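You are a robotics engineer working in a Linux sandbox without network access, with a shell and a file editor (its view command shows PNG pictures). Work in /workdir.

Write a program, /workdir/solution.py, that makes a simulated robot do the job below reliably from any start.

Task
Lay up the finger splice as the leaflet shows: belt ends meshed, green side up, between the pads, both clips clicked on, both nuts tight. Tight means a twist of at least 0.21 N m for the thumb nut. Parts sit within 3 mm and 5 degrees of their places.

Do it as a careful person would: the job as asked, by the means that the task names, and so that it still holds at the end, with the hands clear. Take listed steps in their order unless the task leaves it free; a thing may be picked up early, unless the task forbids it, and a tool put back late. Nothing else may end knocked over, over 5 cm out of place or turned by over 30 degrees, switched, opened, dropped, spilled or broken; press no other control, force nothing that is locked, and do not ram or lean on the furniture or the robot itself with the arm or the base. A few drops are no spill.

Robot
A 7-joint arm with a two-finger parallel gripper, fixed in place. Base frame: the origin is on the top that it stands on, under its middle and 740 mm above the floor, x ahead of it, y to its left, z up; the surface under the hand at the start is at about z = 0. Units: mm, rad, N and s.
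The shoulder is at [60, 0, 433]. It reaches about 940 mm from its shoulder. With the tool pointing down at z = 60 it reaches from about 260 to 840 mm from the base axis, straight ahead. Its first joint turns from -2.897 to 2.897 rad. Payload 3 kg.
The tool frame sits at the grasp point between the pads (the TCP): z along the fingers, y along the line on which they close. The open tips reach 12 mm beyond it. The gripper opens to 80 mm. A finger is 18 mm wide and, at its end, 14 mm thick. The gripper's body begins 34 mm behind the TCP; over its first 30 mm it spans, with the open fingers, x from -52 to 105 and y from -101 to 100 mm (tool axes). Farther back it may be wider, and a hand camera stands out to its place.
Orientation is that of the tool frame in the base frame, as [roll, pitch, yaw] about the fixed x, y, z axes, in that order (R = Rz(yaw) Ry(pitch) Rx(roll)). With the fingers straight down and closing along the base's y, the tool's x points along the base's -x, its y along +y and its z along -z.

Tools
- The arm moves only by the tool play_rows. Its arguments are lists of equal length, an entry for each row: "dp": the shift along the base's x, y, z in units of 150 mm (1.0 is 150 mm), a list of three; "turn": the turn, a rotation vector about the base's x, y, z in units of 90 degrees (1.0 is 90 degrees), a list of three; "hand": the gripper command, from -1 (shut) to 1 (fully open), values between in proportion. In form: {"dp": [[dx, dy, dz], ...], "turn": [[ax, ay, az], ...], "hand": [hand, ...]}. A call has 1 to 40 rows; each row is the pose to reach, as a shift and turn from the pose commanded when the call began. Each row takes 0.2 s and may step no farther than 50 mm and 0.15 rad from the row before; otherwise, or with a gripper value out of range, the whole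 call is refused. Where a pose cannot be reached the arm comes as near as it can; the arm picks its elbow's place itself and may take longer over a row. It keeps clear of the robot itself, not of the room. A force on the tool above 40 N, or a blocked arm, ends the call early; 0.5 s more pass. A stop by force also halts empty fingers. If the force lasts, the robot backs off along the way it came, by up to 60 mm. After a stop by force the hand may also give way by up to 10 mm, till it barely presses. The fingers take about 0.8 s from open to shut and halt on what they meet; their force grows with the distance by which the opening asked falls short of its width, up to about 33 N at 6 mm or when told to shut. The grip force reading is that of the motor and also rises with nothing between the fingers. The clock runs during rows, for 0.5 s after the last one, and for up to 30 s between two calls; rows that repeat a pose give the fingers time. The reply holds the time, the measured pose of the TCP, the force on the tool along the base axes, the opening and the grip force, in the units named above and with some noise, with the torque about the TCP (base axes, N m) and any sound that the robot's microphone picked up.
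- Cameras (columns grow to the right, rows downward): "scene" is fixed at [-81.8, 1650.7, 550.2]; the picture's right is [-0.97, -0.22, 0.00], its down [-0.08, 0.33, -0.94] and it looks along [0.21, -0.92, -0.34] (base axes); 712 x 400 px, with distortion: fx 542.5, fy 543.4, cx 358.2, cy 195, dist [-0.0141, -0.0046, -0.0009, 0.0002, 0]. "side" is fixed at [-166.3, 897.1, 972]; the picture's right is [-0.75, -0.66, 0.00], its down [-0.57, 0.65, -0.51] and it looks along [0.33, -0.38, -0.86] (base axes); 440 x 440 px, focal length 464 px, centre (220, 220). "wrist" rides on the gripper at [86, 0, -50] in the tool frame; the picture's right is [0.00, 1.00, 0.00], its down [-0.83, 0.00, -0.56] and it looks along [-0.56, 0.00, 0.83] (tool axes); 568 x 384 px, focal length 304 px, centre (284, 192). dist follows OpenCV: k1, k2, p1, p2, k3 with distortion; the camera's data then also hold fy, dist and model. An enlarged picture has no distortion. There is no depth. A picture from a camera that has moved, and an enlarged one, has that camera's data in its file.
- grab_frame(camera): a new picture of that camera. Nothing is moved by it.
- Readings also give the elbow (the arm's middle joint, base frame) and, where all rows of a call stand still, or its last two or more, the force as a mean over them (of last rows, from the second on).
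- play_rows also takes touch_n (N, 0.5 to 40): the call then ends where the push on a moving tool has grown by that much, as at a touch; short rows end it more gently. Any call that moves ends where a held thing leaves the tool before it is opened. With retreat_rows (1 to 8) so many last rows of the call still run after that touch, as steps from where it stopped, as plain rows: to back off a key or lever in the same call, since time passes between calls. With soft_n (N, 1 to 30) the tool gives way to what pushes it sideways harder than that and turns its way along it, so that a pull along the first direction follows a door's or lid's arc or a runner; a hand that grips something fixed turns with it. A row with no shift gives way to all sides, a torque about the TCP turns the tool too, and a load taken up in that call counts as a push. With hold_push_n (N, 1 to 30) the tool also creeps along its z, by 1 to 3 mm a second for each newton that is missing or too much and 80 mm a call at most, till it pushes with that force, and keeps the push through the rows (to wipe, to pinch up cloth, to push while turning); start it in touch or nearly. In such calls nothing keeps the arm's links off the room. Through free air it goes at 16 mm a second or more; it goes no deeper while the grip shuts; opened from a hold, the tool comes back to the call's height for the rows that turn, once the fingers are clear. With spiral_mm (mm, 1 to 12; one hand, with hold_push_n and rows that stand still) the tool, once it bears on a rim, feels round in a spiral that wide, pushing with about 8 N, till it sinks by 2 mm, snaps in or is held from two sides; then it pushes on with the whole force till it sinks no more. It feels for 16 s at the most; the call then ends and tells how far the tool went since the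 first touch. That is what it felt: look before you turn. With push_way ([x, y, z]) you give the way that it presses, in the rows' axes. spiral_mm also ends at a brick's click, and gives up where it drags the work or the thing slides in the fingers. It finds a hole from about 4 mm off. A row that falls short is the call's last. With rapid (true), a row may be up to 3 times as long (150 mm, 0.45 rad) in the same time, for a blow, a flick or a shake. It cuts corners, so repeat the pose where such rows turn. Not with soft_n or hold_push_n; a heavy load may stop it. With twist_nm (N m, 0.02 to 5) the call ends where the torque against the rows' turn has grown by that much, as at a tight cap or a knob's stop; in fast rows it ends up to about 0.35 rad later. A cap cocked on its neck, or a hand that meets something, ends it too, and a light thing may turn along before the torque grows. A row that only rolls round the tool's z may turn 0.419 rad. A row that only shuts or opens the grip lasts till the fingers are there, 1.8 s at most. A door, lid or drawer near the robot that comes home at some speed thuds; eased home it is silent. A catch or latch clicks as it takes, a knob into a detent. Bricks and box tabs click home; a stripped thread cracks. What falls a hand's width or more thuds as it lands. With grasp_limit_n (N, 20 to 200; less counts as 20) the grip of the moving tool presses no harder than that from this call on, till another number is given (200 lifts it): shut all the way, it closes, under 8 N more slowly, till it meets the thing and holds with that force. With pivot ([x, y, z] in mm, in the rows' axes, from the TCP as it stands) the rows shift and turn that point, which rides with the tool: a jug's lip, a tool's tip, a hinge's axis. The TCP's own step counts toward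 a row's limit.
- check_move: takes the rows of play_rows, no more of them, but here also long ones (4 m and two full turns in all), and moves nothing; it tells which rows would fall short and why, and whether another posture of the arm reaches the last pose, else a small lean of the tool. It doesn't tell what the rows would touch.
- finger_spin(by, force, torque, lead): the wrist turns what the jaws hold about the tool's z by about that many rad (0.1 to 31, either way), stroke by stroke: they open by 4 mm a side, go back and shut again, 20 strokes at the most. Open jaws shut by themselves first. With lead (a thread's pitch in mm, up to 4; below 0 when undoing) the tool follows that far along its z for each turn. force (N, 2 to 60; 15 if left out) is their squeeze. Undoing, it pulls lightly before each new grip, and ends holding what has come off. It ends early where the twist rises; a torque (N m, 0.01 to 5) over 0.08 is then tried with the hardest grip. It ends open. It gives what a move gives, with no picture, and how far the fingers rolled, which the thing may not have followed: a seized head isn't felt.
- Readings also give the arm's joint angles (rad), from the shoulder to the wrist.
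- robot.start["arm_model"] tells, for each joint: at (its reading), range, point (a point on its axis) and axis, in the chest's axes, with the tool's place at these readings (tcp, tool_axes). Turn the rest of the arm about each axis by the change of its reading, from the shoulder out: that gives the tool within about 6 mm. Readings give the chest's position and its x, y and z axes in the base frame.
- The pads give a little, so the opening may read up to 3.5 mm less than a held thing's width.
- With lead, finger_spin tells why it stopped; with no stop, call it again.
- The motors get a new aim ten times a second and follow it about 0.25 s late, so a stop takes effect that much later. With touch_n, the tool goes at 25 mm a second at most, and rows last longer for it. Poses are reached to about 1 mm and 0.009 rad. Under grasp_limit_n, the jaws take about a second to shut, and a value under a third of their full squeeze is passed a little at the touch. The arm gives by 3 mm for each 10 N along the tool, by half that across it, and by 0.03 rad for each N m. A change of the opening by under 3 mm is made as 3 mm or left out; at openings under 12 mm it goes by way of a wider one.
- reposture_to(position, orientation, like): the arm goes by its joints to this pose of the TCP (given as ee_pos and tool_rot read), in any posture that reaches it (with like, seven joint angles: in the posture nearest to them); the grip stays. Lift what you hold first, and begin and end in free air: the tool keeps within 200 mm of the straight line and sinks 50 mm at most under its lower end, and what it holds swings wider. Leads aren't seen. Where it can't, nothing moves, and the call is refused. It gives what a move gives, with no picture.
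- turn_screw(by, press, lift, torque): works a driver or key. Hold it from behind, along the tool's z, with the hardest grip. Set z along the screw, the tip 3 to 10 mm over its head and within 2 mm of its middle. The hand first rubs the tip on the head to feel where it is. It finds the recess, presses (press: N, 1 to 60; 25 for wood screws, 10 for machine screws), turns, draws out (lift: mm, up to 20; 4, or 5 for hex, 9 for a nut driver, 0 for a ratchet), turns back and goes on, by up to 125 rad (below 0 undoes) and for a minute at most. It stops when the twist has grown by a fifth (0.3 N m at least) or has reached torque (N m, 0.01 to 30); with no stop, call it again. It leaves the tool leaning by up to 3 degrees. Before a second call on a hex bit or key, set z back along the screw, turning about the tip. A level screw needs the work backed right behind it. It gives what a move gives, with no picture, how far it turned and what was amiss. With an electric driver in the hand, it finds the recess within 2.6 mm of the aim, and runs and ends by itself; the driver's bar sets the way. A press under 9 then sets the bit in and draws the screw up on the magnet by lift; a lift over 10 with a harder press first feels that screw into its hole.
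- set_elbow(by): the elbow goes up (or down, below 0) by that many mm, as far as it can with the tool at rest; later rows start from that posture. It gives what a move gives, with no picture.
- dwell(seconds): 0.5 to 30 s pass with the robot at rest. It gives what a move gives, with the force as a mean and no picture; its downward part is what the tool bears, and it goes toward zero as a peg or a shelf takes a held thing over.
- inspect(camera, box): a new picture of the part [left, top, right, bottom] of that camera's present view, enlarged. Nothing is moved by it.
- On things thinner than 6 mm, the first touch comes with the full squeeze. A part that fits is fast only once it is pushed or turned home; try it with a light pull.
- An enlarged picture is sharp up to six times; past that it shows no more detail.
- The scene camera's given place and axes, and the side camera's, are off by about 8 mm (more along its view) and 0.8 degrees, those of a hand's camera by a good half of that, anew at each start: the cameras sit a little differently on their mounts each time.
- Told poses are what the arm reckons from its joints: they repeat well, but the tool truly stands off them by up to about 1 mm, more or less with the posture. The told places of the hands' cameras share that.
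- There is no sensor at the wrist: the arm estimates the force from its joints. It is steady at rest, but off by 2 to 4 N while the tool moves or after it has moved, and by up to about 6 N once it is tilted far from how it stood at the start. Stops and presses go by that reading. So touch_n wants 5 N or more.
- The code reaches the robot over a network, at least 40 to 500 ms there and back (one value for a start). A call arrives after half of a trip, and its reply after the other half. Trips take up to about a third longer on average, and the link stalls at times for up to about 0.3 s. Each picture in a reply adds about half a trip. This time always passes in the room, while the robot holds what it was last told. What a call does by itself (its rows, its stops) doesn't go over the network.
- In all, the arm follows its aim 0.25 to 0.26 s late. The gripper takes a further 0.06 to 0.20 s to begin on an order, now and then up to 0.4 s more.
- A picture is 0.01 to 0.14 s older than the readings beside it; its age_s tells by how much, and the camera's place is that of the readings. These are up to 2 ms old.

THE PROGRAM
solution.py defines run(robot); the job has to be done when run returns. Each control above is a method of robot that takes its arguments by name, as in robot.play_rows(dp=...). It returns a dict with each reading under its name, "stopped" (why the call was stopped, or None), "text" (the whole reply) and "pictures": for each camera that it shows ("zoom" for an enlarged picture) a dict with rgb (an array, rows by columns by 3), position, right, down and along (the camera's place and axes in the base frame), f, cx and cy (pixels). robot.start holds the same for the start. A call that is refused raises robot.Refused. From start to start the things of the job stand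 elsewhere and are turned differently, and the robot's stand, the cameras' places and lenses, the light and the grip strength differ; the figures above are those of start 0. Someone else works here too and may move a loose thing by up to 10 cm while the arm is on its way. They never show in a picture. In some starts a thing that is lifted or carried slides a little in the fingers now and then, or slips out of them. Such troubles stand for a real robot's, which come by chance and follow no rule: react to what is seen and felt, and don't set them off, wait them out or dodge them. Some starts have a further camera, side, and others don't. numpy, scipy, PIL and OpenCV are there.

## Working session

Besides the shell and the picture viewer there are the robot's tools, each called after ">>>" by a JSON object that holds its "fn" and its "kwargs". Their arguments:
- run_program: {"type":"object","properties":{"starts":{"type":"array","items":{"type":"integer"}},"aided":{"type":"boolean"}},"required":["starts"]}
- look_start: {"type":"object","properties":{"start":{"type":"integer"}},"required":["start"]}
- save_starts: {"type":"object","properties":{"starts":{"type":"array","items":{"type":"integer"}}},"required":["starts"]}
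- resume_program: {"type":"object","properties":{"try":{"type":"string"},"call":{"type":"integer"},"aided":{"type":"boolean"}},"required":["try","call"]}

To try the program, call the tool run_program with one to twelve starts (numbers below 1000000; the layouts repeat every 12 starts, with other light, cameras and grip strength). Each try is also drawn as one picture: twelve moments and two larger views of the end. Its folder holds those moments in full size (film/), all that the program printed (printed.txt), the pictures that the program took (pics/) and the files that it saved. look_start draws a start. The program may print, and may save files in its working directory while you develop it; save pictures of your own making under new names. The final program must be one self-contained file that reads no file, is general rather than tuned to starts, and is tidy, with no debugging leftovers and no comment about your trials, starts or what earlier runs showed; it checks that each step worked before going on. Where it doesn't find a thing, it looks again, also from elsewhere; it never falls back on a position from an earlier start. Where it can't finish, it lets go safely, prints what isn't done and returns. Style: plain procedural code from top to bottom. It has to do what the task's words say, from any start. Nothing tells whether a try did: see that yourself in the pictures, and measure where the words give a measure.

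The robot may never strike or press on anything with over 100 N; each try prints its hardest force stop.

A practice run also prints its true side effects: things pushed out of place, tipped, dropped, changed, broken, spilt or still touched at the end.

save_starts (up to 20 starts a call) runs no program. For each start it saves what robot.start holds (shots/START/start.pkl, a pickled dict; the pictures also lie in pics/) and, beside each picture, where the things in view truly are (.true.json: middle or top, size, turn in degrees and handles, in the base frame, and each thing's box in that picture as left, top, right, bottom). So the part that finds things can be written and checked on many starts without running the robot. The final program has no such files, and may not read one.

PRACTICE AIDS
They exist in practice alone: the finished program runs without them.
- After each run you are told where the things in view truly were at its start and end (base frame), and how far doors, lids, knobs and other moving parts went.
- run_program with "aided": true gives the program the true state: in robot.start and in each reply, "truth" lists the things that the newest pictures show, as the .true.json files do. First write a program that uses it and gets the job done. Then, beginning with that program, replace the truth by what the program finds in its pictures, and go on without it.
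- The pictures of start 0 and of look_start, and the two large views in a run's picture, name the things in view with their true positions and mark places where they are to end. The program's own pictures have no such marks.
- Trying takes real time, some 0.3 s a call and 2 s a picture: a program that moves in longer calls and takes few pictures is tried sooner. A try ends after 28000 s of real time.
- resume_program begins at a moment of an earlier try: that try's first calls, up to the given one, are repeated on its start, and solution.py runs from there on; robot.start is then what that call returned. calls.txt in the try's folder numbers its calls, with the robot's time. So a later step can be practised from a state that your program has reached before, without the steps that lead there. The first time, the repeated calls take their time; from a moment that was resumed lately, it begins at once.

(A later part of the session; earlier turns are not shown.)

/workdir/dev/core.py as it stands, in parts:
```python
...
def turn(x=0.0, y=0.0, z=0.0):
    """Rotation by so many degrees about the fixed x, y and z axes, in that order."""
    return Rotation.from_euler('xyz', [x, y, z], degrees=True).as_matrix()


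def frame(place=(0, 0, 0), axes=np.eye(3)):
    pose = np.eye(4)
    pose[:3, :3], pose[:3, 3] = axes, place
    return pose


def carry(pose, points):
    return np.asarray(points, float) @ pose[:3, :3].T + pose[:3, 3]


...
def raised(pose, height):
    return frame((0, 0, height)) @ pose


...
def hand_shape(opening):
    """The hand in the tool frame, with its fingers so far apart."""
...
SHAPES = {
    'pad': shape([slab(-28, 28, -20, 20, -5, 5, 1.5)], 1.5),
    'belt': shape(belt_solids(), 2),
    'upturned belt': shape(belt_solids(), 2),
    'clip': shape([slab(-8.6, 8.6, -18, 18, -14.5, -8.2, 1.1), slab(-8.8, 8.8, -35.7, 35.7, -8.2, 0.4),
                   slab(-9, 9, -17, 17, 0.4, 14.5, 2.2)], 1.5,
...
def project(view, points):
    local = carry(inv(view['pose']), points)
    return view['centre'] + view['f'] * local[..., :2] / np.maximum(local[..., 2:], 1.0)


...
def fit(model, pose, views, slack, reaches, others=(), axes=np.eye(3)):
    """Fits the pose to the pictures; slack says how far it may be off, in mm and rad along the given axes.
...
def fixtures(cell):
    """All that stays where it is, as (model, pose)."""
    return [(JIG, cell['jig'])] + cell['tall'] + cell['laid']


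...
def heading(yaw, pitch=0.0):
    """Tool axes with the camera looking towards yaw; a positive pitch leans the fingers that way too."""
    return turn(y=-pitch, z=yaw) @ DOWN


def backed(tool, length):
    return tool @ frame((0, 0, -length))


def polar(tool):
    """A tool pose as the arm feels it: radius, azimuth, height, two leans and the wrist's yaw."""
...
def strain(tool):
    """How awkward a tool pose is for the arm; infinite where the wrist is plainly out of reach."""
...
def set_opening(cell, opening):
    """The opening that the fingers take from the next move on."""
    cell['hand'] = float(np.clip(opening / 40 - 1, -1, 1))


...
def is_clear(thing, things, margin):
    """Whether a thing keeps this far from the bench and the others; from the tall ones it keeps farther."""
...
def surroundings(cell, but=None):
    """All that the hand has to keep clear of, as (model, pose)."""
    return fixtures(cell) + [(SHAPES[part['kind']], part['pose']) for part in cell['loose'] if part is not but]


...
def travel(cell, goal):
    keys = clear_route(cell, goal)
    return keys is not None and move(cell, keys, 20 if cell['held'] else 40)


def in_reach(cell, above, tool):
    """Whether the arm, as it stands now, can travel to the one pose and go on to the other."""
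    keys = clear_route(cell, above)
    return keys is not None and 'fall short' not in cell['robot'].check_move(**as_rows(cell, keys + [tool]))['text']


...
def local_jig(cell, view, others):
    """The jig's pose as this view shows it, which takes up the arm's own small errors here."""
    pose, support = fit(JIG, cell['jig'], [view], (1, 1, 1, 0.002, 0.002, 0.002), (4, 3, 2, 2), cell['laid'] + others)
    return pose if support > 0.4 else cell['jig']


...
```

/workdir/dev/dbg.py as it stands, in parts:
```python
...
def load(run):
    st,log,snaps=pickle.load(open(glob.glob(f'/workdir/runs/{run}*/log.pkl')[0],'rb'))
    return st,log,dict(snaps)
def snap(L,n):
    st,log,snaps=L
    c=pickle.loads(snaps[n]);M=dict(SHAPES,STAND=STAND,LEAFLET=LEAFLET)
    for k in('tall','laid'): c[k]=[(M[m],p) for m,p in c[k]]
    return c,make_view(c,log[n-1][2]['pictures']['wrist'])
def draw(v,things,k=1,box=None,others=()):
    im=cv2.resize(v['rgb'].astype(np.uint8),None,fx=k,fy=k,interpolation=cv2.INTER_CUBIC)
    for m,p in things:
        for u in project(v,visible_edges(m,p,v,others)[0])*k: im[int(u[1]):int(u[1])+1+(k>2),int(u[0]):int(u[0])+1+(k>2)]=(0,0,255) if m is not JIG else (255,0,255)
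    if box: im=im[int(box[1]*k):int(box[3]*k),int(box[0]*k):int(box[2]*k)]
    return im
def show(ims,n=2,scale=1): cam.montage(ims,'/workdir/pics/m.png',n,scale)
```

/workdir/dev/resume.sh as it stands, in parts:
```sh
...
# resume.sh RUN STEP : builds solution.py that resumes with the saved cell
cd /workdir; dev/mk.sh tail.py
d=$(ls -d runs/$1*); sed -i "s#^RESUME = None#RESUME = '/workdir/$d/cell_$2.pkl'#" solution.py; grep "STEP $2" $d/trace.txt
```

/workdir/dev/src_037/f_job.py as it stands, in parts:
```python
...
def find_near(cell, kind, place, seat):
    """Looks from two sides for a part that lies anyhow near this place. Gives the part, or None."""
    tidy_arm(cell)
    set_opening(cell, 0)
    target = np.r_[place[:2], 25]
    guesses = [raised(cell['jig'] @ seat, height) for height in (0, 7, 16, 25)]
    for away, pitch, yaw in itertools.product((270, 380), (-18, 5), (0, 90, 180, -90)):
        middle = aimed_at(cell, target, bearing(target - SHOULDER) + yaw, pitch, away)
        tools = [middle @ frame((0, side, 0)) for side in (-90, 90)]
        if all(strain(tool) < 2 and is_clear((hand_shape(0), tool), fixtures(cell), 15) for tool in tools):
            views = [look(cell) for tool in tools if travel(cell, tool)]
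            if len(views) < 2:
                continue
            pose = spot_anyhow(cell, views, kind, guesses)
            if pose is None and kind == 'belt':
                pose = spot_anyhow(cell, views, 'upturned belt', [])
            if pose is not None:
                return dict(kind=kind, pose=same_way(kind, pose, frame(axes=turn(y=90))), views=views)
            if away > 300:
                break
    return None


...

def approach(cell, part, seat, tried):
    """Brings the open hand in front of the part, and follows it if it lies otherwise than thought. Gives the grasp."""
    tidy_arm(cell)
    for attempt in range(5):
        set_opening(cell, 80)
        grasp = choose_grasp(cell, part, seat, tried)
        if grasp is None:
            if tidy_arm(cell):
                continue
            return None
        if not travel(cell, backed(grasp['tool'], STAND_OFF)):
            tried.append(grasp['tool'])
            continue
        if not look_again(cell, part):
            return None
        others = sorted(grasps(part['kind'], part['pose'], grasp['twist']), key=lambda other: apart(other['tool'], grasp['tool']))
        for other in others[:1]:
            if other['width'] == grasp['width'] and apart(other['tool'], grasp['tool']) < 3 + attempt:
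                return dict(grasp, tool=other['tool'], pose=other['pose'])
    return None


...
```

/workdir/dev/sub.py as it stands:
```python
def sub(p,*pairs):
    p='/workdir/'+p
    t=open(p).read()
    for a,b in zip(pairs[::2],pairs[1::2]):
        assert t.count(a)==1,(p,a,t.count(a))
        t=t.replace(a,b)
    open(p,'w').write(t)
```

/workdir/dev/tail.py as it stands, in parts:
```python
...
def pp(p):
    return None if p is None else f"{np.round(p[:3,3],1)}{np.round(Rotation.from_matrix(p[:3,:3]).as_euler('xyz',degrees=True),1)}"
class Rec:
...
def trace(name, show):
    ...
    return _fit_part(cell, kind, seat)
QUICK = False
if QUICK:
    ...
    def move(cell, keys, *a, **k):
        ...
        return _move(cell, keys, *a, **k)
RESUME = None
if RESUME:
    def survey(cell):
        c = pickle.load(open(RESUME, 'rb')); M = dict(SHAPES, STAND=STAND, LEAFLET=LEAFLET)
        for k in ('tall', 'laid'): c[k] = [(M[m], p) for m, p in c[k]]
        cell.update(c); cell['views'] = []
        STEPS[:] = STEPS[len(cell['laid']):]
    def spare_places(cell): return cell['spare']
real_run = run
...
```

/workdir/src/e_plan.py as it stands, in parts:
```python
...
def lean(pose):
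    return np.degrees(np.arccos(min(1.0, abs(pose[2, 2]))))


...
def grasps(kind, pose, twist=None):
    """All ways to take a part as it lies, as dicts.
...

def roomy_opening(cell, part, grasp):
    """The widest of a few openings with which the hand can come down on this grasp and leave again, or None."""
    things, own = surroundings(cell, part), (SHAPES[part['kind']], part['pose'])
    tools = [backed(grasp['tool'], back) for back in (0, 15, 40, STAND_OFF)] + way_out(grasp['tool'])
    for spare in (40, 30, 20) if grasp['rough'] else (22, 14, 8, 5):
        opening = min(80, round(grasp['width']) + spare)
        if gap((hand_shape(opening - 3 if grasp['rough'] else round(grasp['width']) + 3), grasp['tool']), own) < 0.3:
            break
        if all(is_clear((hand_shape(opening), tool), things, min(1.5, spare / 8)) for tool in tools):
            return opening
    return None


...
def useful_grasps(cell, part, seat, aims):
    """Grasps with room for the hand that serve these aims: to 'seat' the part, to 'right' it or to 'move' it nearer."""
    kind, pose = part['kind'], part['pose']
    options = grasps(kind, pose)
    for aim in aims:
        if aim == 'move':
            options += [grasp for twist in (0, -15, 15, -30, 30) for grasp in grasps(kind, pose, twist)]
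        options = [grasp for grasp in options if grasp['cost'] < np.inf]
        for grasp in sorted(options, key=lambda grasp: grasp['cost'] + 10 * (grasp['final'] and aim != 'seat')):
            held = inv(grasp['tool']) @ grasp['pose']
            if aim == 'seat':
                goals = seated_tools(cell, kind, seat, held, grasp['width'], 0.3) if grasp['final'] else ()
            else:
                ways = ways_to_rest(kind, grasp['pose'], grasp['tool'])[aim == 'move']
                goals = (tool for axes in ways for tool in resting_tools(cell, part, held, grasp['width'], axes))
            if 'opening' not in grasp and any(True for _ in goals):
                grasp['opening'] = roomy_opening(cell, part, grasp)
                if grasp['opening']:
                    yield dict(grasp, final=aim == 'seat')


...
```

```bash
cd /workdir; python3 - <<'P'
import sys; sys.path.insert(0,'dev')
from sub import sub
t=open('src/e_plan.py').read()
t+='''

def ways_to_slide(cell, part):
    """Pairs of tool poses between which the shut fingers, pressing on a part, slide it to where it can be grasped."""
    kind, pose, things = part['kind'], part['pose'], surroundings(cell, part)
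    top = np.r_[pose[:2, 3], carry(pose, SHAPES[kind]['corners'])[:, 2].max()]
    presses = [backed(frame(top, heading(yaw, pitch)), 12) for yaw in range(0, 360, 30) for pitch in (0, -25, 25)]
    presses.sort(key=lambda tool: strain(tool) + lean(tool) / 10)
    for length, way in itertools.product((25, 50, 80), range(0, 360, 30)):
        shifts = [frame(turn(z=way) @ (far, 0, 0)) for far in range(length, 0, -10)]
        if all(is_clear((SHAPES[kind], raised(shift @ pose, 2.5)), things, 0.5) for shift in shifts):
            later = sorted(grasps(kind, shifts[1] @ pose), key=lambda grasp: grasp['cost'])[:10]
            if any(grasp['cost'] < np.inf and roomy_opening(cell, part, grasp, shifts[1] @ pose) for grasp in later):
                clear = (tool for tool in presses if all(is_clear((hand_shape(0), shift @ tool), things, 4) for shift in shifts))
                yield from ((tool, shifts[0] @ tool) for tool in itertools.islice(clear, 3))
'''
open('src/e_plan.py','w').write(t)
sub('src/e_plan.py',
'''def roomy_opening(cell, part, grasp):
    """The widest of a few openings with which the hand can come down on this grasp and leave again, or None."""
    things, own = surroundings(cell, part), (SHAPES[part['kind']], part['pose'])
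''','''def roomy_opening(grasp, own, things):
    """The widest of a few openings with which the hand can come down on its own part and leave again, or None."""
''',
"grasp['opening'] = roomy_opening(cell, part, grasp)", "grasp['opening'] = roomy_opening(grasp, (SHAPES[kind], pose), surroundings(cell, part))",
"roomy_opening(cell, part, grasp, shifts[1] @ pose)", "roomy_opening(grasp, (SHAPES[kind], grasp['pose']), things)")
sub('src/f_job.py',
'''def approach(cell, part, seat, tried):''',
'''def slide_free(cell, part):
    """Presses lightly on a part that is hemmed in, and slides it out."""
    set_opening(cell, 0)
    for start, end in itertools.islice(ways_to_slide(cell, part), 20):
        if in_reach(cell, raised(start, 60), end) and travel(cell, raised(start, 60)):
            move(cell, [raised(start, 12)], 16)
            if not move(cell, [raised(start, -12)], 2.5, touch_n=7):
                sunk = cell['aim'][2, 3] - start[2, 3] - 2.5
                move(cell, [raised(start, sunk)], 2.5)
                move(cell, [raised(end, sunk)], 5, touch_n=20)
                part['pose'] = frame(end[:3, 3] - start[:3, 3]) @ part['pose']
            move(cell, [raised(cell['aim'], 60)], 12)
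            return


def approach(cell, part, seat, tried):''',
'''                continue
            return None
        if not travel(cell, backed''','''                continue
            if 'views' in part:
                slide_free(cell, part)
            return None
        if not travel(cell, backed''')
P
cat >> dev/tail.py <<'P'
trace('slide_free', lambda c, r, p: f"{pp(p['pose'])} tool {pp(c['tool'])}")
P
dev/mk.sh tail.py
cat > /tmp/v4.py <<'P'
import sys; sys.path.insert(0,'/workdir/dev')
from dbg import *
def t(run,n,kind,P):
    L=load(run); n=max(k for k in L[2] if k<=n); c,v=snap(L,n)
    c['loose']=[p for p in c['loose'] if norm(p['pose'][:2,3]-P[:2,3])>15]
    part=dict(kind=kind,pose=P); t0=time.time()
    for a,b in itertools.islice(ways_to_slide(c,part),6):
        print(polar(a)*[1,1,1,57.3,57.3,1],'in jig',c['jig'][:3,:3].T@(b[:3,3]-a[:3,3]),f'{time.time()-t0:.1f}')
    print('--')
    return n
print(t('037_start100',308,'plate',frame((442.8,-31.5,5.4),turn(-.3,1.6,-43.5))))
t('026_start24',157,'pad',frame((130.9,268.2,5.1),turn(z=140.9)))
P
python3 /tmp/v4.py; grep -n "find_near nut" runs/028_start11/trace.txt | cut -c1-200 | head -3
```

```text
[384.09  -4.7   24.26   0.     0.    64.7 ] in jig [ 17.72 -17.63  -0.01] 0.1
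[384.09  -4.7   24.26   0.     0.    94.7 ] in jig [ 17.72 -17.63  -0.01] 0.1
[384.09  -4.7   24.26   0.     0.   124.7 ] in jig [ 17.72 -17.63  -0.01] 0.1
[384.09  -4.7   24.26   0.     0.    64.7 ] in jig [24.16 -6.41 -0.01] 0.2
[384.09  -4.7   24.26   0.     0.    94.7 ] in jig [24.16 -6.41 -0.01] 0.2
[384.09  -4.7   24.26   0.     0.   124.7 ] in jig [24.16 -6.41 -0.01] 0.3
--
308
[277.41  75.19  22.1    0.     0.   194.81] in jig [21.68 12.45 -0.  ] 0.1
[281.01  74.46  20.98  17.51  17.85 -44.46] in jig [21.68 12.45 -0.  ] 0.1
[277.41  75.19  22.1    0.     0.   164.81] in jig [43.36 24.91 -0.  ] 1.0
[281.01  74.46  20.98  17.51  17.85 -44.46] in jig [43.36 24.91 -0.  ] 1.1
[277.41  75.19  22.1    0.     0.   194.81] in jig [25.09 43.25  0.  ] 1.3
[277.41  75.19  22.1    0.     0.   164.81] in jig [69.37 39.85 -0.  ] 2.1
--
141:[350 643s] find_near nut near [ 356.2 -299.6   87.1] -> [ 355.5 -335.6    8.7][180.    2.6 -79.6] in jig [ -94.6 -104.4    8.3][-180.     2.6  -79.8] off [110.16  72.07] 
183:[450 836s] find_near nut near [   4.36 -230.2     9.  ] -> [  46.  -276.9   10.3][  0.    1.5 -46.8] in jig [-404.   -45.     9.8][  0.    1.5 -47. ] off [414.58  52.42] 
189:[468 870s] find_near nut near [ 445.4 -186.7   97.2] -> [ 395.9 -194.9   25.5][-180.     2.5 -128.7] in jig [-53.8  36.2  25.1][ 180.     2.5 -128.8] off [55.2  55.25] 
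```

```bash
cd /workdir; python3 - <<'P'
import sys; sys.path.insert(0,'dev')
from sub import sub
sub('src/e_plan.py',
'''            later = sorted(grasps(kind, shifts[1] @ pose), key=lambda grasp: grasp['cost'])[:10]
            if any(grasp['cost'] < np.inf and roomy_opening(grasp, (SHAPES[kind], grasp['pose']), things) for grasp in later):
''','''            later = sorted(grasps(kind, shifts[1] @ pose), key=lambda grasp: grasp['cost'])[:10]
            if any(grasp['cost'] < np.inf and roomy_opening(grasp, (SHAPES[kind], grasp['pose']), things, (14,)) for grasp in later):
''',
'''def roomy_opening(grasp, own, things):
    """The widest of a few openings with which the hand can come down on its own part and leave again, or None."""
''','''def roomy_opening(grasp, own, things, spares=(22, 14, 8, 5)):
    """The widest of a few openings with which the hand can come down on its own part and leave again, or None."""
''', "if grasp['rough'] else (22, 14, 8, 5):", "if grasp['rough'] else spares:")
P
dev/mk.sh tail.py; cat >> /tmp/v4.py <<'P'
print(t('028_start11',468,'nut',frame((395.9,-194.9,25.5),turn(180,2.5,-128.7))))
P
python3 /tmp/v4.py
cat > dev/craft.py <<'P'
import sys; sys.path.insert(0,'/workdir/dev')
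from dbg import *
import os
# craft.py RUN CALL KIND x y z rx ry rz : resume with that part first, one step only
run,n,kind=sys.argv[1],int(sys.argv[2]),sys.argv[3]; v=list(map(float,sys.argv[4:10]))
L=load(run); c=pickle.loads(L[2][n]); P=frame(v[:3],turn(*v[3:]))
c['loose']=[dict(kind=kind,pose=P)]+[p for p in c['loose'] if norm(p['pose'][:2,3]-P[:2,3])>15]; c['held']=None
pickle.dump(c,open('/workdir/dev/craft.pkl','wb'))
os.system('cd /workdir; dev/mk.sh tail.py')
t=open('/workdir/solution.py').read().replace('RESUME = None',"RESUME = '/workdir/dev/craft.pkl'").replace('QUICK = False','QUICK = True').replace("STEPS[len(cell['laid']):]\n    def","STEPS[len(cell['laid']):][:1]\n    def")
open('/workdir/solution.py','w').write(t)
P
python3 dev/craft.py 037_start100 308 plate 442.8 -31.5 5.4 0 0 -43.5; grep -n 'STEPS\[:\]' solution.py
```

```text
[384.09  -4.7   24.26   0.     0.    64.7 ] in jig [ 17.72 -17.63  -0.01] 0.1
[384.09  -4.7   24.26   0.     0.    94.7 ] in jig [ 17.72 -17.63  -0.01] 0.1
[384.09  -4.7   24.26   0.     0.   124.7 ] in jig [ 17.72 -17.63  -0.01] 0.1
[384.09  -4.7   24.26   0.     0.    34.7 ] in jig [-17.63 -17.72   0.01] 0.4
[384.09  -4.7   24.26   0.     0.    64.7 ] in jig [-17.63 -17.72   0.01] 0.4
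[384.09  -4.7   24.26   0.     0.    94.7 ] in jig [-17.63 -17.72   0.01] 0.4
--
308
[277.41  75.19  22.1    0.     0.   194.81] in jig [21.68 12.45 -0.  ] 0.1
[281.01  74.46  20.98  17.51  17.85 -44.46] in jig [21.68 12.45 -0.  ] 0.1
[277.41  75.19  22.1    0.     0.   164.81] in jig [43.36 24.91 -0.  ] 0.7
[281.01  74.46  20.98  17.51  17.85 -44.46] in jig [43.36 24.91 -0.  ] 0.7
[277.41  75.19  22.1    0.     0.   194.81] in jig [25.09 43.25  0.  ] 1.0
[277.41  75.19  22.1    0.     0.   164.81] in jig [69.37 39.85 -0.  ] 1.5
--
[388.35 -30.12  46.91   0.     0.    30.12] in jig [ 0.12 50.    0.03] 1.4
[388.35 -30.12  46.91   0.     0.    60.12] in jig [ 0.12 50.    0.03] 1.4
[388.35 -30.12  46.91   0.     0.    90.12] in jig [ 0.12 50.    0.03] 1.4
[388.35 -30.12  46.91   0.     0.    30.12] in jig [-24.9   43.36   0.03] 1.6
[388.35 -30.12  46.91   0.     0.    60.12] in jig [-24.9   43.36   0.03] 1.6
[388.35 -30.12  46.91   0.     0.    90.12] in jig [-24.9   43.36   0.03] 1.7
--
468
1617:        STEPS[:] = STEPS[len(cell['laid']):][:1]
```

>>> {"fn": "resume_program", "kwargs": {"try": "037_start100", "call": 308}}

```text
start 100: the program ran to its end; ended at 724 s after 33 calls; force stops 0; side effects: none; picture: runs/038_start100/film.png
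truly, at the start (base frame, mm): fingered belt end middle [585.0, 331.0, 17.0], turned -146.0 degrees; silicone pad middle [256.0, -143.0, 5.0], turned -110.0 degrees; fingered belt end middle [626.0, 269.0, 17.0], turned -146.0 degrees; silicone pad middle [137.0, -175.0, 5.0], turned -143.0 degrees; pressure plate middle [445.0, -78.0, 6.0], turned -75.0 degrees; hold-down clip middle [623.0, 47.0, 9.0], turned -34.0 degrees; thumb nut middle [334.0, -225.0, 9.0], turned -170.0 degrees; hold-down clip middle [820.0, 270.0, 9.0], turned 16.0 degrees; thumb nut middle [186.0, -212.0, 9.0], turned 158.0 degrees; leaflet middle [745.0, -93.0, 133.0], turned -138.0 degrees
truly, at the end (base frame, mm): fingered belt end middle [364.0, 38.0, 28.0], turned 45.0 degrees; silicone pad middle [410.0, 85.0, 21.0], turned 45.0 degrees; fingered belt end middle [457.0, 132.0, 28.0], turned -135.0 degrees; silicone pad middle [411.0, 85.0, 36.0], turned -135.0 degrees; pressure plate middle [410.0, 85.0, 47.0], turned 45.0 degrees; hold-down clip middle [496.0, 171.0, 46.0], turned 45.0 degrees; thumb nut middle [334.0, -225.0, 9.0], turned -170.0 degrees; hold-down clip middle [324.0, -1.0, 46.0], turned -135.0 degrees; thumb nut middle [186.0, -212.0, 9.0], turned 158.0 degrees; belt rest middle [613.0, 305.0, 7.0], turned -146.0 degrees; leaflet middle [745.0, -93.0, 133.0], turned -138.0 degrees
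The splice is laid up.
```

```bash
cd /workdir; cut -c1-220 runs/038_start100/trace.txt; python3 dev/craft.py 028_start11 468 nut 395.9 -194.9 25.5 180 0 -128.7
```

```text
[0 0s] STEP 6 plate
[0 0s] choose_grasp plate None (13.3s)
[4 632s] find_near plate near [442.8 -31.5   5.4] -> [443.2 -31.8   6.3][-179.9    2.6  136.6] in jig [ -58.4 -106.1    6.2][-179.8    2.6   91.7] off [192.22  42.04] (14.8s)
[4 632s] choose_grasp plate None (13.1s)
[8 668s]   ! play_rows stopped in row 8: TOUCH [-0.2, -1.3, 1.5]
[11 673s] slide_free [468.2 -31.8   6.3][-179.9    2.6  136.6] tool [467.9 -32.3  81. ][ 179.9   -0.1 -120.3] 
[15 679s] find_near plate near [468.18 -31.85   6.34] -> [465.3 -31.7   5.6][-179.9    2.7  136.5] in jig [ -42.6 -121.6    5.5][-179.9    2.6   91.7] off [206.76  42.75] (14.1s)
[16 679s] choose_grasp plate polar [406.24  -4.43  15.25  -1.76  -1.99  50.94] w 50 open 64 cost 0.0 final True 
[18 697s] look_again True [465.3 -31.8   5.2][179.5   2.  136.6] 
[21 703s] grip True opening 49.8 held [ 0.3 -0.  10.1][ 0.  -0.  90.2] 
[23 705s] check_hold True [0.4 0.3 9.5][ 0.9  1.2 90.2] sup 0.84 
[27 711s] check_hold True [0.5 0.3 9.4][ 0.9  1.3 90.3] sup 0.82 
[28 716s] lower plate 0.0 [ 0.4  -0.14  0.02 -0.12 -0.3  -0.12] 
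[32 721s] is_seated True 
[32 721s] fit_part =========== plate done (56.0s)
```

>>> {"fn": "resume_program", "kwargs": {"try": "028_start11", "call": 468}}

```text
start 11: the program ran to its end; ended at 1385 s after 163 calls; force stops 1, the hardest at 40 N; side effects: none; picture: runs/039_start11/film.png
truly, at the start (base frame, mm): fingered belt end middle [758.0, -187.0, 17.0], turned 177.0 degrees; silicone pad middle [219.0, -228.0, 5.0], turned 107.0 degrees; fingered belt end middle [754.0, -261.0, 17.0], turned 177.0 degrees; silicone pad middle [64.0, -331.0, 5.0], turned 171.0 degrees; pressure plate middle [271.0, -24.0, 6.0], turned -109.0 degrees; hold-down clip middle [674.0, -435.0, 14.0], turned 167.0 degrees; thumb nut middle [233.0, -297.0, 9.0], turned 177.0 degrees; hold-down clip middle [767.0, -414.0, 9.0], turned 30.0 degrees; thumb nut middle [5.0, -230.0, 9.0], turned -7.0 degrees
truly, at the end (base frame, mm): fingered belt end middle [384.0, -230.0, 28.0], turned 0.0 degrees; silicone pad middle [450.0, -230.0, 21.0], turned 180.0 degrees; fingered belt end middle [517.0, -230.0, 28.0], turned -180.0 degrees; silicone pad middle [450.0, -230.0, 36.0], turned 0.0 degrees; pressure plate middle [450.0, -231.0, 47.0], turned 0.0 degrees; hold-down clip middle [572.0, -230.0, 46.0], turned 0.0 degrees; thumb nut middle [450.0, -278.0, 69.0], turned 116.0 degrees; hold-down clip middle [328.0, -230.0, 46.0], turned -180.0 degrees; thumb nut middle [450.0, -182.0, 69.0], turned 142.0 degrees; leaflet middle [379.0, -503.0, 133.0], turned -170.0 degrees; belt rest middle [765.0, -227.0, 7.0], turned 177.0 degrees
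The splice is laid up.
```

```bash
cd /workdir; cut -c1-220 runs/039_start11/trace.txt
```

```text
[0 0s] STEP 8 nut
[0 0s] choose_grasp nut None (72.3s)
[4 905s] find_near nut near [ 395.9 -194.9   25.5] -> [ 395.5 -194.8   26.3][180.    7.6   4.9] in jig [-54.3  36.3  26. ][-180.     7.6    4.8] off [55.25 55.61] 
[4 905s] choose_grasp nut None (79.3s)
[7 942s]   ! play_rows out of reach, approached as far as the arm can: row 5 (row 5: joint 6 at its end (1 is at the shoulder); short by 3.0 mm and 0.07 rad) [0.2, -0.3, 0.5]
[7 942s] travel FAILED to [ 391.1 -192.2  107.4][180. -25. -30.] at [ 396.1 -186.3  116.3][-173.3  -20.2  -46.7] 
[8 942s]   ! check_move would fall short: row 2, 3, 4, 5, 6, 7, 8, 9, 10, 11, 12 (row 2: joint 6 at its end (1 is at the shoulder); short by 1.0 mm and 0.052 rad; another posture of the arm reaches the last pose) 
[12 952s]   ! play_rows stopped in row 8: TOUCH [0.2, -2.2, 0.1]
[14 954s]   ! play_rows stopped in row 3: TOUCH [-1.4, -0.2, 7.5]
[15 956s] slide_free [ 395.5 -144.8   26.3][180.    7.6   4.9] tool [ 395.8 -191.7  103.8][ 179.9    0.  -179.9] 
[19 960s] find_near nut near [ 395.49 -144.76   26.34] -> [ 396.1 -194.3   24.9][180.    2.8 -68.7] in jig [-53.7  36.8  24.6][-180.     2.9  -68.8] off [54.81 55.87] 
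[19 960s] choose_grasp nut None (78.6s)
[23 996s]   ! play_rows stopped in row 7: TOUCH [0.7, 0.3, 2.8]
[26 1003s] slide_free [ 396.1 -144.3   24.9][180.    2.8 -68.7] tool [ 396.2 -144.6  103.6][-180.    -0.1 -179.7] 
[30 1007s] find_near nut near [ 396.1  -144.31   24.93] -> [ 396.3 -184.7   25. ][180.    2.  -49.3] in jig [-53.4  46.4  24.6][-180.     2.   -49.4] off [53.4  55.65] 
[30 1007s] choose_grasp nut None (71.5s)
[34 1043s]   ! play_rows stopped in row 7: TOUCH [2.0, -1.2, 0.3]
[36 1046s]   ! play_rows stopped in row 4: TOUCH [0.5, 2.3, 6.5]
[37 1048s] slide_free [ 408.8 -163.    25. ][180.    2.  -49.3] tool [ 399.4 -178.9  103.9][179.8   0.3 179.9] 
[41 1052s] find_near nut near [ 408.82 -163.01   24.95] -> [ 397.4 -182.    29.1][-180.    17.   -40.5] in jig [-52.3  49.1  28.8][-180.    17.   -40.7] off [51.88 54.84] 
[41 1052s] choose_grasp nut None (79.8s)
[45 1089s]   ! play_rows stopped in row 9: TOUCH [-0.4, -0.1, 1.8]
[47 1092s]   ! play_rows stopped in row 5: TOUCH [-0.7, 1.4, 5.2]
[48 1094s] slide_free [ 409.9 -160.4   29.1][-180.    17.   -40.5] tool [ 402.6 -173.2  103.9][180.    0.  179.8] 
[52 1098s] find_near nut near [ 409.91 -160.37   29.13] -> [ 400.6 -180.8   27.5][-180.     4.9 -165.1] in jig [-49.1  50.2  27.2][ 180.     4.9 -165.3] off [49.34 53.79] 
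[52 1098s] choose_grasp nut None (76.2s)
[56 1134s]   ! play_rows stopped in row 9: TOUCH [-0.4, 0.9, 2.5]
[58 1137s]   ! play_rows stopped in row 3: TOUCH [0.4, 0.9, 5.7]
[59 1138s] slide_free [ 413.1 -159.2   27.5][-180.     4.9 -165.1] tool [ 403.3 -176.8  103.8][-179.9    0.   150. ] 
[61 1146s] tidy_arm done 
[65 1151s] find_near nut near [ 413.11 -159.19   27.52] -> [ 402.2 -179.3   27.6][-180.     6.6 -166.7] in jig [-47.5  51.8  27.3][ 180.     6.6 -166.8] off [47.86 54.09] 
[65 1151s] choose_grasp nut None (75.7s)
[69 1186s]   ! play_rows stopped in row 9: TOUCH [-0.1, 1.5, 3.5]
[71 1189s]   ! play_rows stopped in row 3: the force on the tool passed its limit at 40 N (the readings are from after the stop); the commanded pose is now the measured one [1.2, -0.5, 1.5]
[72 1191s] slide_free [ 414.7 -157.6   27.6][-180.     6.6 -166.7] tool [ 404.8 -175.6  106.9][-179.8   -0.1  150.1] 
[76 1195s] find_near nut near [ 414.74 -157.64   27.63] -> [ 402.  -179.    26.6][-180.     3.8 -114.3] in jig [-47.7  52.1  26.3][ 180.     3.8 -114.4] off [47.92 54.46] 
[76 1195s] choose_grasp nut None (77.7s)
[80 1231s]   ! play_rows stopped in row 8: TOUCH [1.5, -0.4, 0.6]
[83 1236s] slide_free [ 414.5 -157.3   26.6][-180.     3.8 -114.3] tool [ 413.9 -157.4  103.2][180.    0.  150.2] 
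[87 1240s] find_near nut near [ 414.52 -157.34   26.58] -> [ 407.4 -172.    26.7][-180.     4.3 -144.6] in jig [-42.3  59.   26.4][ 180.     4.4 -144.7] off [43.81 54.52] 
[88 1240s] choose_grasp nut polar [387.43 -26.41  33.24   3.82  -2.05  31.81] w 29.5 open 35 cost 0.0 final False (4.7s)
[90 1250s] look_again True [ 406.8 -172.4   25.3][ 178.5    0.8 -144.5] 
[93 1256s] grip True opening 29.2 held [0.2 0.3 7.1][ -2.6   4.3 -30. ] 
[98 1264s]   ! play_rows stopped in row 8: TOUCH [1.5, -0.5, 1.9]
[100 1269s] set_down [470.1 -46.4   9.6][ 180.     0.  -114.7] 
[101 1269s] choose_grasp nut polar [414.18  -6.69  19.14  22.29  20.08 132.  ] w 29.5 open 52 cost 2.5 final False 
[103 1274s] look_again True [469.6 -46.9   9. ][ 180.     0.  -114.7] 
[106 1279s] grip True opening 28.9 held [2.6 0.4 9.9][26.5 14.6 63.4] 
[113 1296s] set_down [469.4 -46.7  20.1][-90.    0.  155.2] 
[114 1296s] choose_grasp nut polar [ 408.85   -7.91   28.47   49.75  -15.14 -106.92] w 29.5 open 35 cost 21.6 final False 
[117 1305s] look_again True [469.7 -47.5  15. ][-90.   -0.  154.6] 
[118 1305s] choose_grasp nut polar [411.51  -7.    19.49   0.01  -0.    71.59] w 29.5 open 52 cost 0.0 final False 
[121 1313s] look_again True [470.6 -46.8  15. ][-90.   -0.  155.4] 
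[124 1318s] grip True opening 28.9 held [-2.9  0.1  4.4][90.  0. 90.] 
[129 1328s]   ! play_rows stopped in row 7: TOUCH [0.6, -1.2, 1.1]
[131 1332s] set_down [469.4 -45.9  14.8][ -90.     0.  -144.4] 
[132 1332s] choose_grasp nut polar [415.48  -6.94  18.69  22.1   20.3  132.57] w 29.5 open 52 cost 2.5 final False 
[134 1335s] look_again True [468.9 -46.   14.9][ -90.     0.  -144.9] 
[137 1340s] grip True opening 29.2 held [-2.8 -0.1  6.1][119.8   0.1  90.2] 
[142 1352s]   ! play_rows stopped in row 8: TOUCH [0.1, 0.9, 3.0]
[144 1356s] set_down [469.1 -45.9  17.6][  0.    0.  124.9] 
[145 1356s] choose_grasp nut polar [411.71  -6.4   25.14  -0.     0.   131.31] w 29.5 open 52 cost 0.0 final True 
[147 1361s] look_again True [468.7 -45.1   9. ][  0.    0.  124.9] 
[148 1361s] choose_grasp nut polar [411.14  -6.3   16.5   -0.01  -0.   131.22] w 29.5 open 52 cost 0.0 final True 
[150 1363s] look_again True [468.7 -44.9   9. ][ -0.    0.  124.9] 
[153 1369s] grip True opening 29.2 held [-0.1  0.1  7.6][179.8  -0.  180. ] 
[155 1371s] check_hold True [-0.6  0.1  7.6][179.8   0.  180. ] sup 0.80 
[159 1377s] check_hold True [-0.7  0.   7.6][179.8   0.  180. ] sup 0.82 
[160 1379s]   ! play_rows stopped in row 8: TOUCH [0.3, -0.8, 2.5]
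[160 1379s] lower nut 7.6 [ 0.94  0.29  7.63 -0.08 -0.2   0.03] 
[162 1383s] fit_part =========== nut done (646.1s)
```

```bash
cd /workdir; sed -n '/survey/,/STEP 1/p' runs/037_start7/trace.txt | cut -c1-190 | grep -v "look_again True\|TOUCH" | head -70
```

```text
[36 73s] survey jig [230.2 451.    0.2][-0.1 -0.1 90.6] mount [ 86.8   3.1 -49.2][-34.4  -0.1  90.4] plate[373.4 381.4   6. ][  -0.    -0.  -131.1] pad[ 80.7 309.4   5. ][-0. -0. 56.] clip[3
[36 73s] STEP 0 pad
[38 89s] tidy_arm done 
[39 89s] choose_grasp pad polar [310.4   86.14  17.21   2.48   4.3  149.9 ] w 40 open 62 cost 10.4 final False 
[42 96s] choose_grasp pad polar [315.73  88.48  18.05  -8.42   5.37  57.66] w 56 open 78 cost 2.6 final True 
[47 109s] grip True opening 53.0 held [ 7.3 -0.3 14.4][-170.    -0.   -89.9] 
[49 112s] check_hold True [ 7.2  0.1 14.3][-170.    -0.   -89.8] sup 1.00 
[53 120s] check_hold True [ 7.  -0.  15.3][-166.1    0.5  -90.2] sup 1.00 
[60 136s] set_down [ 45.  469.7   6. ][ 0.  0. 61.] 
[62 141s] tidy_arm done 
[100 236s] find_near pad near [230.15 450.97  21.24] -> None (3.2s)
[101 236s] choose_grasp pad polar [469.91  91.83  17.46   0.     0.    59.14] w 56 open 78 cost 0.0 final True 
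[106 249s] grip True opening 53.0 held [ 0.4 -0.3 11.7][179.9   0.1 -89.8] 
[108 252s] check_hold True [ 0.6  0.1 10.8][179.5   0.2 -90. ] sup 1.00 
[112 260s] check_hold True [ 0.6  0.  10.7][179.5   0.2 -90. ] sup 0.91 
[113 264s] lower pad 0.4 [ 0.65  0.18  0.36 -0.01 -0.16  0.09] 
[117 271s] is_seated False 
[121 280s] find_near pad near [230.15 450.97  21.24] -> [230.7 451.1  21.2][-177.6    5.8  -90.8] in jig [ 0.1 -0.5 20.9][-177.7    5.7  178.6] off [1.7  3.61] 
[122 280s] choose_grasp pad polar [480.93  69.19  35.88   9.09  -2.79 110.37] w 56 open 61 cost 2.7 final True 
[127 297s] grip True opening 52.8 held [ 0.7 -0.1 14.9][ 5.  -0.2 89.9] 
[129 299s] check_hold True [-0.6 -0.1 14.8][ 7.5  3.3 92.1] sup 0.98 
[133 305s] check_hold True [-0.7 -0.1 14.8][ 7.5  3.4 92.1] sup 0.92 
[134 308s] lower pad 18.1 [ 0.46  0.55 18.08 -0.27 -0.32 -0.45] 
[139 314s] check_hold True [-0.7 -0.1 14.8][ 7.5  3.5 92. ] sup 0.88 
[140 317s] lower pad 17.3 [ 1.11  0.4  17.27 -0.1   0.15 -0.42] 
[145 324s] check_hold True [-0.7 -0.1 14.8][ 7.6  3.5 91.8] sup 0.88 
[146 327s] lower pad 18.1 [ 0.23 -0.19 18.07 -0.05 -0.11 -0.28] 
[150 334s]   ! play_rows stopped in row 12: the held thing left the tool; the commanded pose is now the measured one [0.9, 0.7, 2.3]
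[154 340s] find_near pad near [ 45.9 466.1  70.2] -> [ 64.  472.2   5.6][-174.9    1.5 -142.2] in jig [ 22.9 166.    5.7][-174.9    1.4  127.2] off [196.84  18.1 ] 
[155 340s] choose_grasp pad polar [472.88  89.62  17.    -4.35   3.05  38.09] w 56 open 78 cost 0.0 final True 
[160 354s] grip True opening 52.9 held [-1.4 -0.1 12. ][-5.2 -0.2 90. ] 
[162 356s] check_hold True [-1.2 -0.  12.1][-5.2 -0.  90.8] sup 0.99 
[166 364s] check_hold True [-1.2 -0.1 12.1][-5.2  0.1 90.9] sup 0.99 
[167 369s] lower pad 1.0 [ 0.42 -0.31  1.    0.48 -0.15 -0.12] 
[171 375s] is_seated False 
[175 385s] find_near pad near [230.15 450.97  21.24] -> [230.7 451.3  21.1][-178.7    6.   -90.2] in jig [ 0.4 -0.5 20.9][-178.9    5.9  179.2] off [1.42 3.39] 
[176 385s] choose_grasp pad polar [481.49  69.05  37.13  24.22   3.15 111.97] w 56 open 61 cost 4.0 final False (3.9s)
[179 398s] choose_grasp pad polar [482.23  69.14  33.1    2.37   0.08 112.03] w 56 open 61 cost 0.4 final True 
[184 408s] grip True opening 53.2 held [-1.1 -0.4 12.3][-4.9  0.1 90.1] 
[186 411s] check_hold True [-4.3  0.1 15.1][-5.1 -0.1 90.2] sup 0.75 
[190 416s] check_hold True [-3.  -0.1 11.8][ 4.5  0.1 90. ] sup 0.98 
[192 418s] check_hold True [-3.  -0.1 11.8][ 4.6  0.2 90. ] sup 0.89 
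[193 423s] lower pad 0.3 [ 0.38  0.1   0.32  0.04 -0.31 -0.09] 
[197 429s] is_seated True 
[197 429s] fit_part =========== pad done (16.8s)
[197 429s] STEP 1 belt
```

```bash
cd /workdir; sed -n '/STEP 4/,/STEP 5/p' runs/037_start100/trace.txt | cut -c1-190 | grep -v "look_again True\|TOUCH" | head -70
```

```text
[161 324s] STEP 4 clip
[162 324s] choose_grasp clip polar [799.79  19.45  30.44  -0.56  -9.97  -3.12] w 34 open 56 cost 3.5 final True 
[165 328s] choose_grasp clip polar [817.    19.46  16.77  -1.58 -24.98  -3.6 ] w 34 open 56 cost 14.4 final False 
[170 338s] grip True opening 33.5 held [13.4  0.3  0.6][ -0.  -65.1  -0.1] 
[178 356s] set_down [343.4 279.7   9.4][-105.9   90.     0. ] 
[180 364s] tidy_arm done 
[181 364s] choose_grasp clip polar [ 405.75   46.53   17.1   -21.52   12.72 -120.59] w 34 open 56 cost 15.8 final False 
[187 379s] grip True opening 33.2 held [-10.9  -0.4  13.8][179.8 -65.1   0.4] 
[189 381s]   ! check_move would fall short: row 3, 4, 5, 6, 7, 8, 9, 10, 11 (row 3: joint 7 at its end (1 is at the shoulder); short by 1.0 mm and 0.122 rad; another posture of the arm reach
[190 381s]   ! check_move would fall short: row 4, 5, 6, 7, 8, 9, 10, 11, 12, 13 (row 4: joint 7 at its end (1 is at the shoulder); short by 3.0 mm and 0.349 rad; another posture of the arm 
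[191 381s]   ! check_move would fall short: row 3, 4, 5, 6, 7, 8, 9, 10 (row 3: joint 7 at its end (1 is at the shoulder); short by 2.0 mm and 0.157 rad; another posture of the arm reaches t
[192 381s]   ! check_move would fall short: row 3, 4, 5, 6, 7, 8, 9, 10, 11 (row 3: joint 7 at its end (1 is at the shoulder); short by 1.0 mm and 0.122 rad; another posture of the arm reach
[193 381s]   ! check_move would fall short: row 4, 5, 6, 7, 8, 9, 10, 11, 12, 13 (row 4: joint 7 at its end (1 is at the shoulder); short by 3.0 mm and 0.349 rad; another posture of the arm 
[199 395s] set_down [342.7 279.    9.7][-165.7   90.     0. ] 
[200 400s]   ! play_rows out of reach, approached as far as the arm can: row 10 (row 10: joint 5, 6 at its end (1 is at the shoulder); short by 9.0 mm and 0.017 rad) [-0.1, -1.1, -2.4]
[200 400s] travel FAILED to [365.1 370.6 370. ][159.1   9.6 164.1] at [363.1 367.6 361.8][159.3  10.3 163.7] 
[201 400s]   ! play_rows out of reach, approached as far as the arm can: row 1 (row 1: joint 5, 6 at its end (1 is at the shoulder); short by 39.0 mm and 0.0 rad) [-0.2, -1.0, -2.7]
[202 406s] tidy_arm done 
[203 406s] choose_grasp clip polar [389.5   46.57  17.34 -21.84 -12.16 -60.89] w 34 open 56 cost 14.5 final False 
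[208 418s] grip True opening 33.4 held [-10.4  -0.2  13.8][179.6 -64.9   0.4] 
[211 425s]   ! play_rows stopped in row 15: the held thing left the tool; the commanded pose is now the measured one [-2.3, -0.2, 0.1]
[213 432s] tidy_arm done 
[217 438s] find_near clip near [331.6 286.9  74.2] -> [382.5 257.9   7.8][-34.3  87.1 -21.2] in jig [103.  142.1   7.6][-34.8  87.1 -66.5] off [287.45  58.99] 
[218 438s] choose_grasp clip polar [426.59  37.82  18.49   8.    21.16 154.95] w 34 open 56 cost 14.1 final False 
[222 449s] choose_grasp clip polar [426.5   37.87  16.76   9.96  22.69 155.95] w 34 open 56 cost 14.1 final False 
[227 457s] grip True opening 33.4 held [-10.5  -0.2  13.3][-179.6  -65.    -0.4] 
[228 460s]   ! play_rows stopped in row 7: the held thing left the tool; the commanded pose is now the measured one [-0.3, -1.1, -0.5]
[233 469s] find_near clip near [419.3 267.   75.4] -> [434.9 268.6   9.1][-29.2  89.3 -31.9] in jig [147.7 112.7   9. ][-31.2  89.3 -78.8] off [321.34  57.67] 
[234 469s] choose_grasp clip polar [461.15  35.62  14.15  -0.69  -0.28  51.63] w 29 open 51 cost 10.0 final False 
[239 483s] grip True opening 27.8 held [-0.2 -0.   5.5][-52.8 -90.  142.8] 
[246 496s] set_down [343.3 279.5   9.2][ 2.8 90.   0. ] 
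[247 496s] choose_grasp clip polar [408.58  43.02  16.85  17.93  17.43 134.19] w 34 open 56 cost 14.1 final False 
[252 508s] grip True opening 33.4 held [-11.2   0.   13. ][-179.8  -65.1   -0.2] 
[259 524s] set_down [343.2 278.9  15.2][  0.    0.  -92.6] 
[260 524s] choose_grasp clip polar [397.49  44.57  29.18  -0.    -0.    42.86] w 34 open 56 cost 0.0 final True 
[265 534s] grip True opening 33.4 held [ 0.   0.2 13.4][180.   -0.1   0.1] 
[267 536s] check_hold True [-0.2  0.3 13.4][180.   -0.1  -0.1] sup 0.99 
[271 544s] check_hold True [-0.2  0.4 13.3][-180.    -0.1   -0. ] sup 0.93 
[272 547s] lower clip 1.8 [ 0.09 -0.12  1.79 -0.05  0.01 -0.06] 
[273 550s]   ! play_rows heard: snap [-2.2, 0.2, 17.4]
[273 550s] press_clip True z 59.3 
[276 555s] is_seated True 
[276 555s] fit_part =========== clip done (14.9s)
[276 555s] STEP 5 pad
```

```bash
cd /workdir; cat > /tmp/v5.py <<'P'
import sys; sys.path.insert(0,'/workdir/dev')
from dbg import *
L=load('037_start7'); ims=[]
for n in (117,171,197):
    c,view=snap(L,n); kind='pad'; seat=frame((0,0,21)); model=SHAPES[kind]
    goal = local_jig(c, view, [(model, c['jig'] @ seat)]) @ seat
    level, ls = fit(model, goal, [view], (2, 2, 0.05, 0.001, 0.001, 0.03), (5, 3, 2, 2), fixtures(c))
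    askew, as_ = fit(model, goal, [view], (3, 3, 3, 0.1, 0.1, 0.05), (9, 6, 4, 3, 2), fixtures(c))
    print(n,pp(inv(c['jig'])@goal),pp(inv(c['jig'])@level),round(ls,2),pp(inv(c['jig'])@askew),round(as_,2))
    u=project(view,goal[:3,3]); box=(u[0]-80,u[1]-70,u[0]+80,u[1]+70)
    ims+=[draw(view,[],4,box),draw(view,[(model,level)],4,box,fixtures(c))]
show(ims,2,1)
P
python3 /tmp/v5.py
```

```text
117 [ 1.   1.5 21.4][-0.1 -0.1  0. ] [ 1.2  1.1 21.4][-0.1 -0.1  0. ] 0.52 [ 1.  -0.1 23.4][-1.2 -0.3  0.2] 0.94
171 [-0.5  2.1 21.4][-0.1 -0.1 -0. ] [-0.8  2.1 21.4][-0.1 -0.1  0.3] 0.52 [-0.5  0.3 23.5][-0.7 -0.5  0.3] 0.94
197 [ 0.1  1.  21.7][-0.1 -0.1  0. ] [ 0.3  0.8 21.7][-0.1 -0.1  0.3] 0.67 [ 0.  -0.4 23.7][-1.6 -0.8  0.2] 0.96
```

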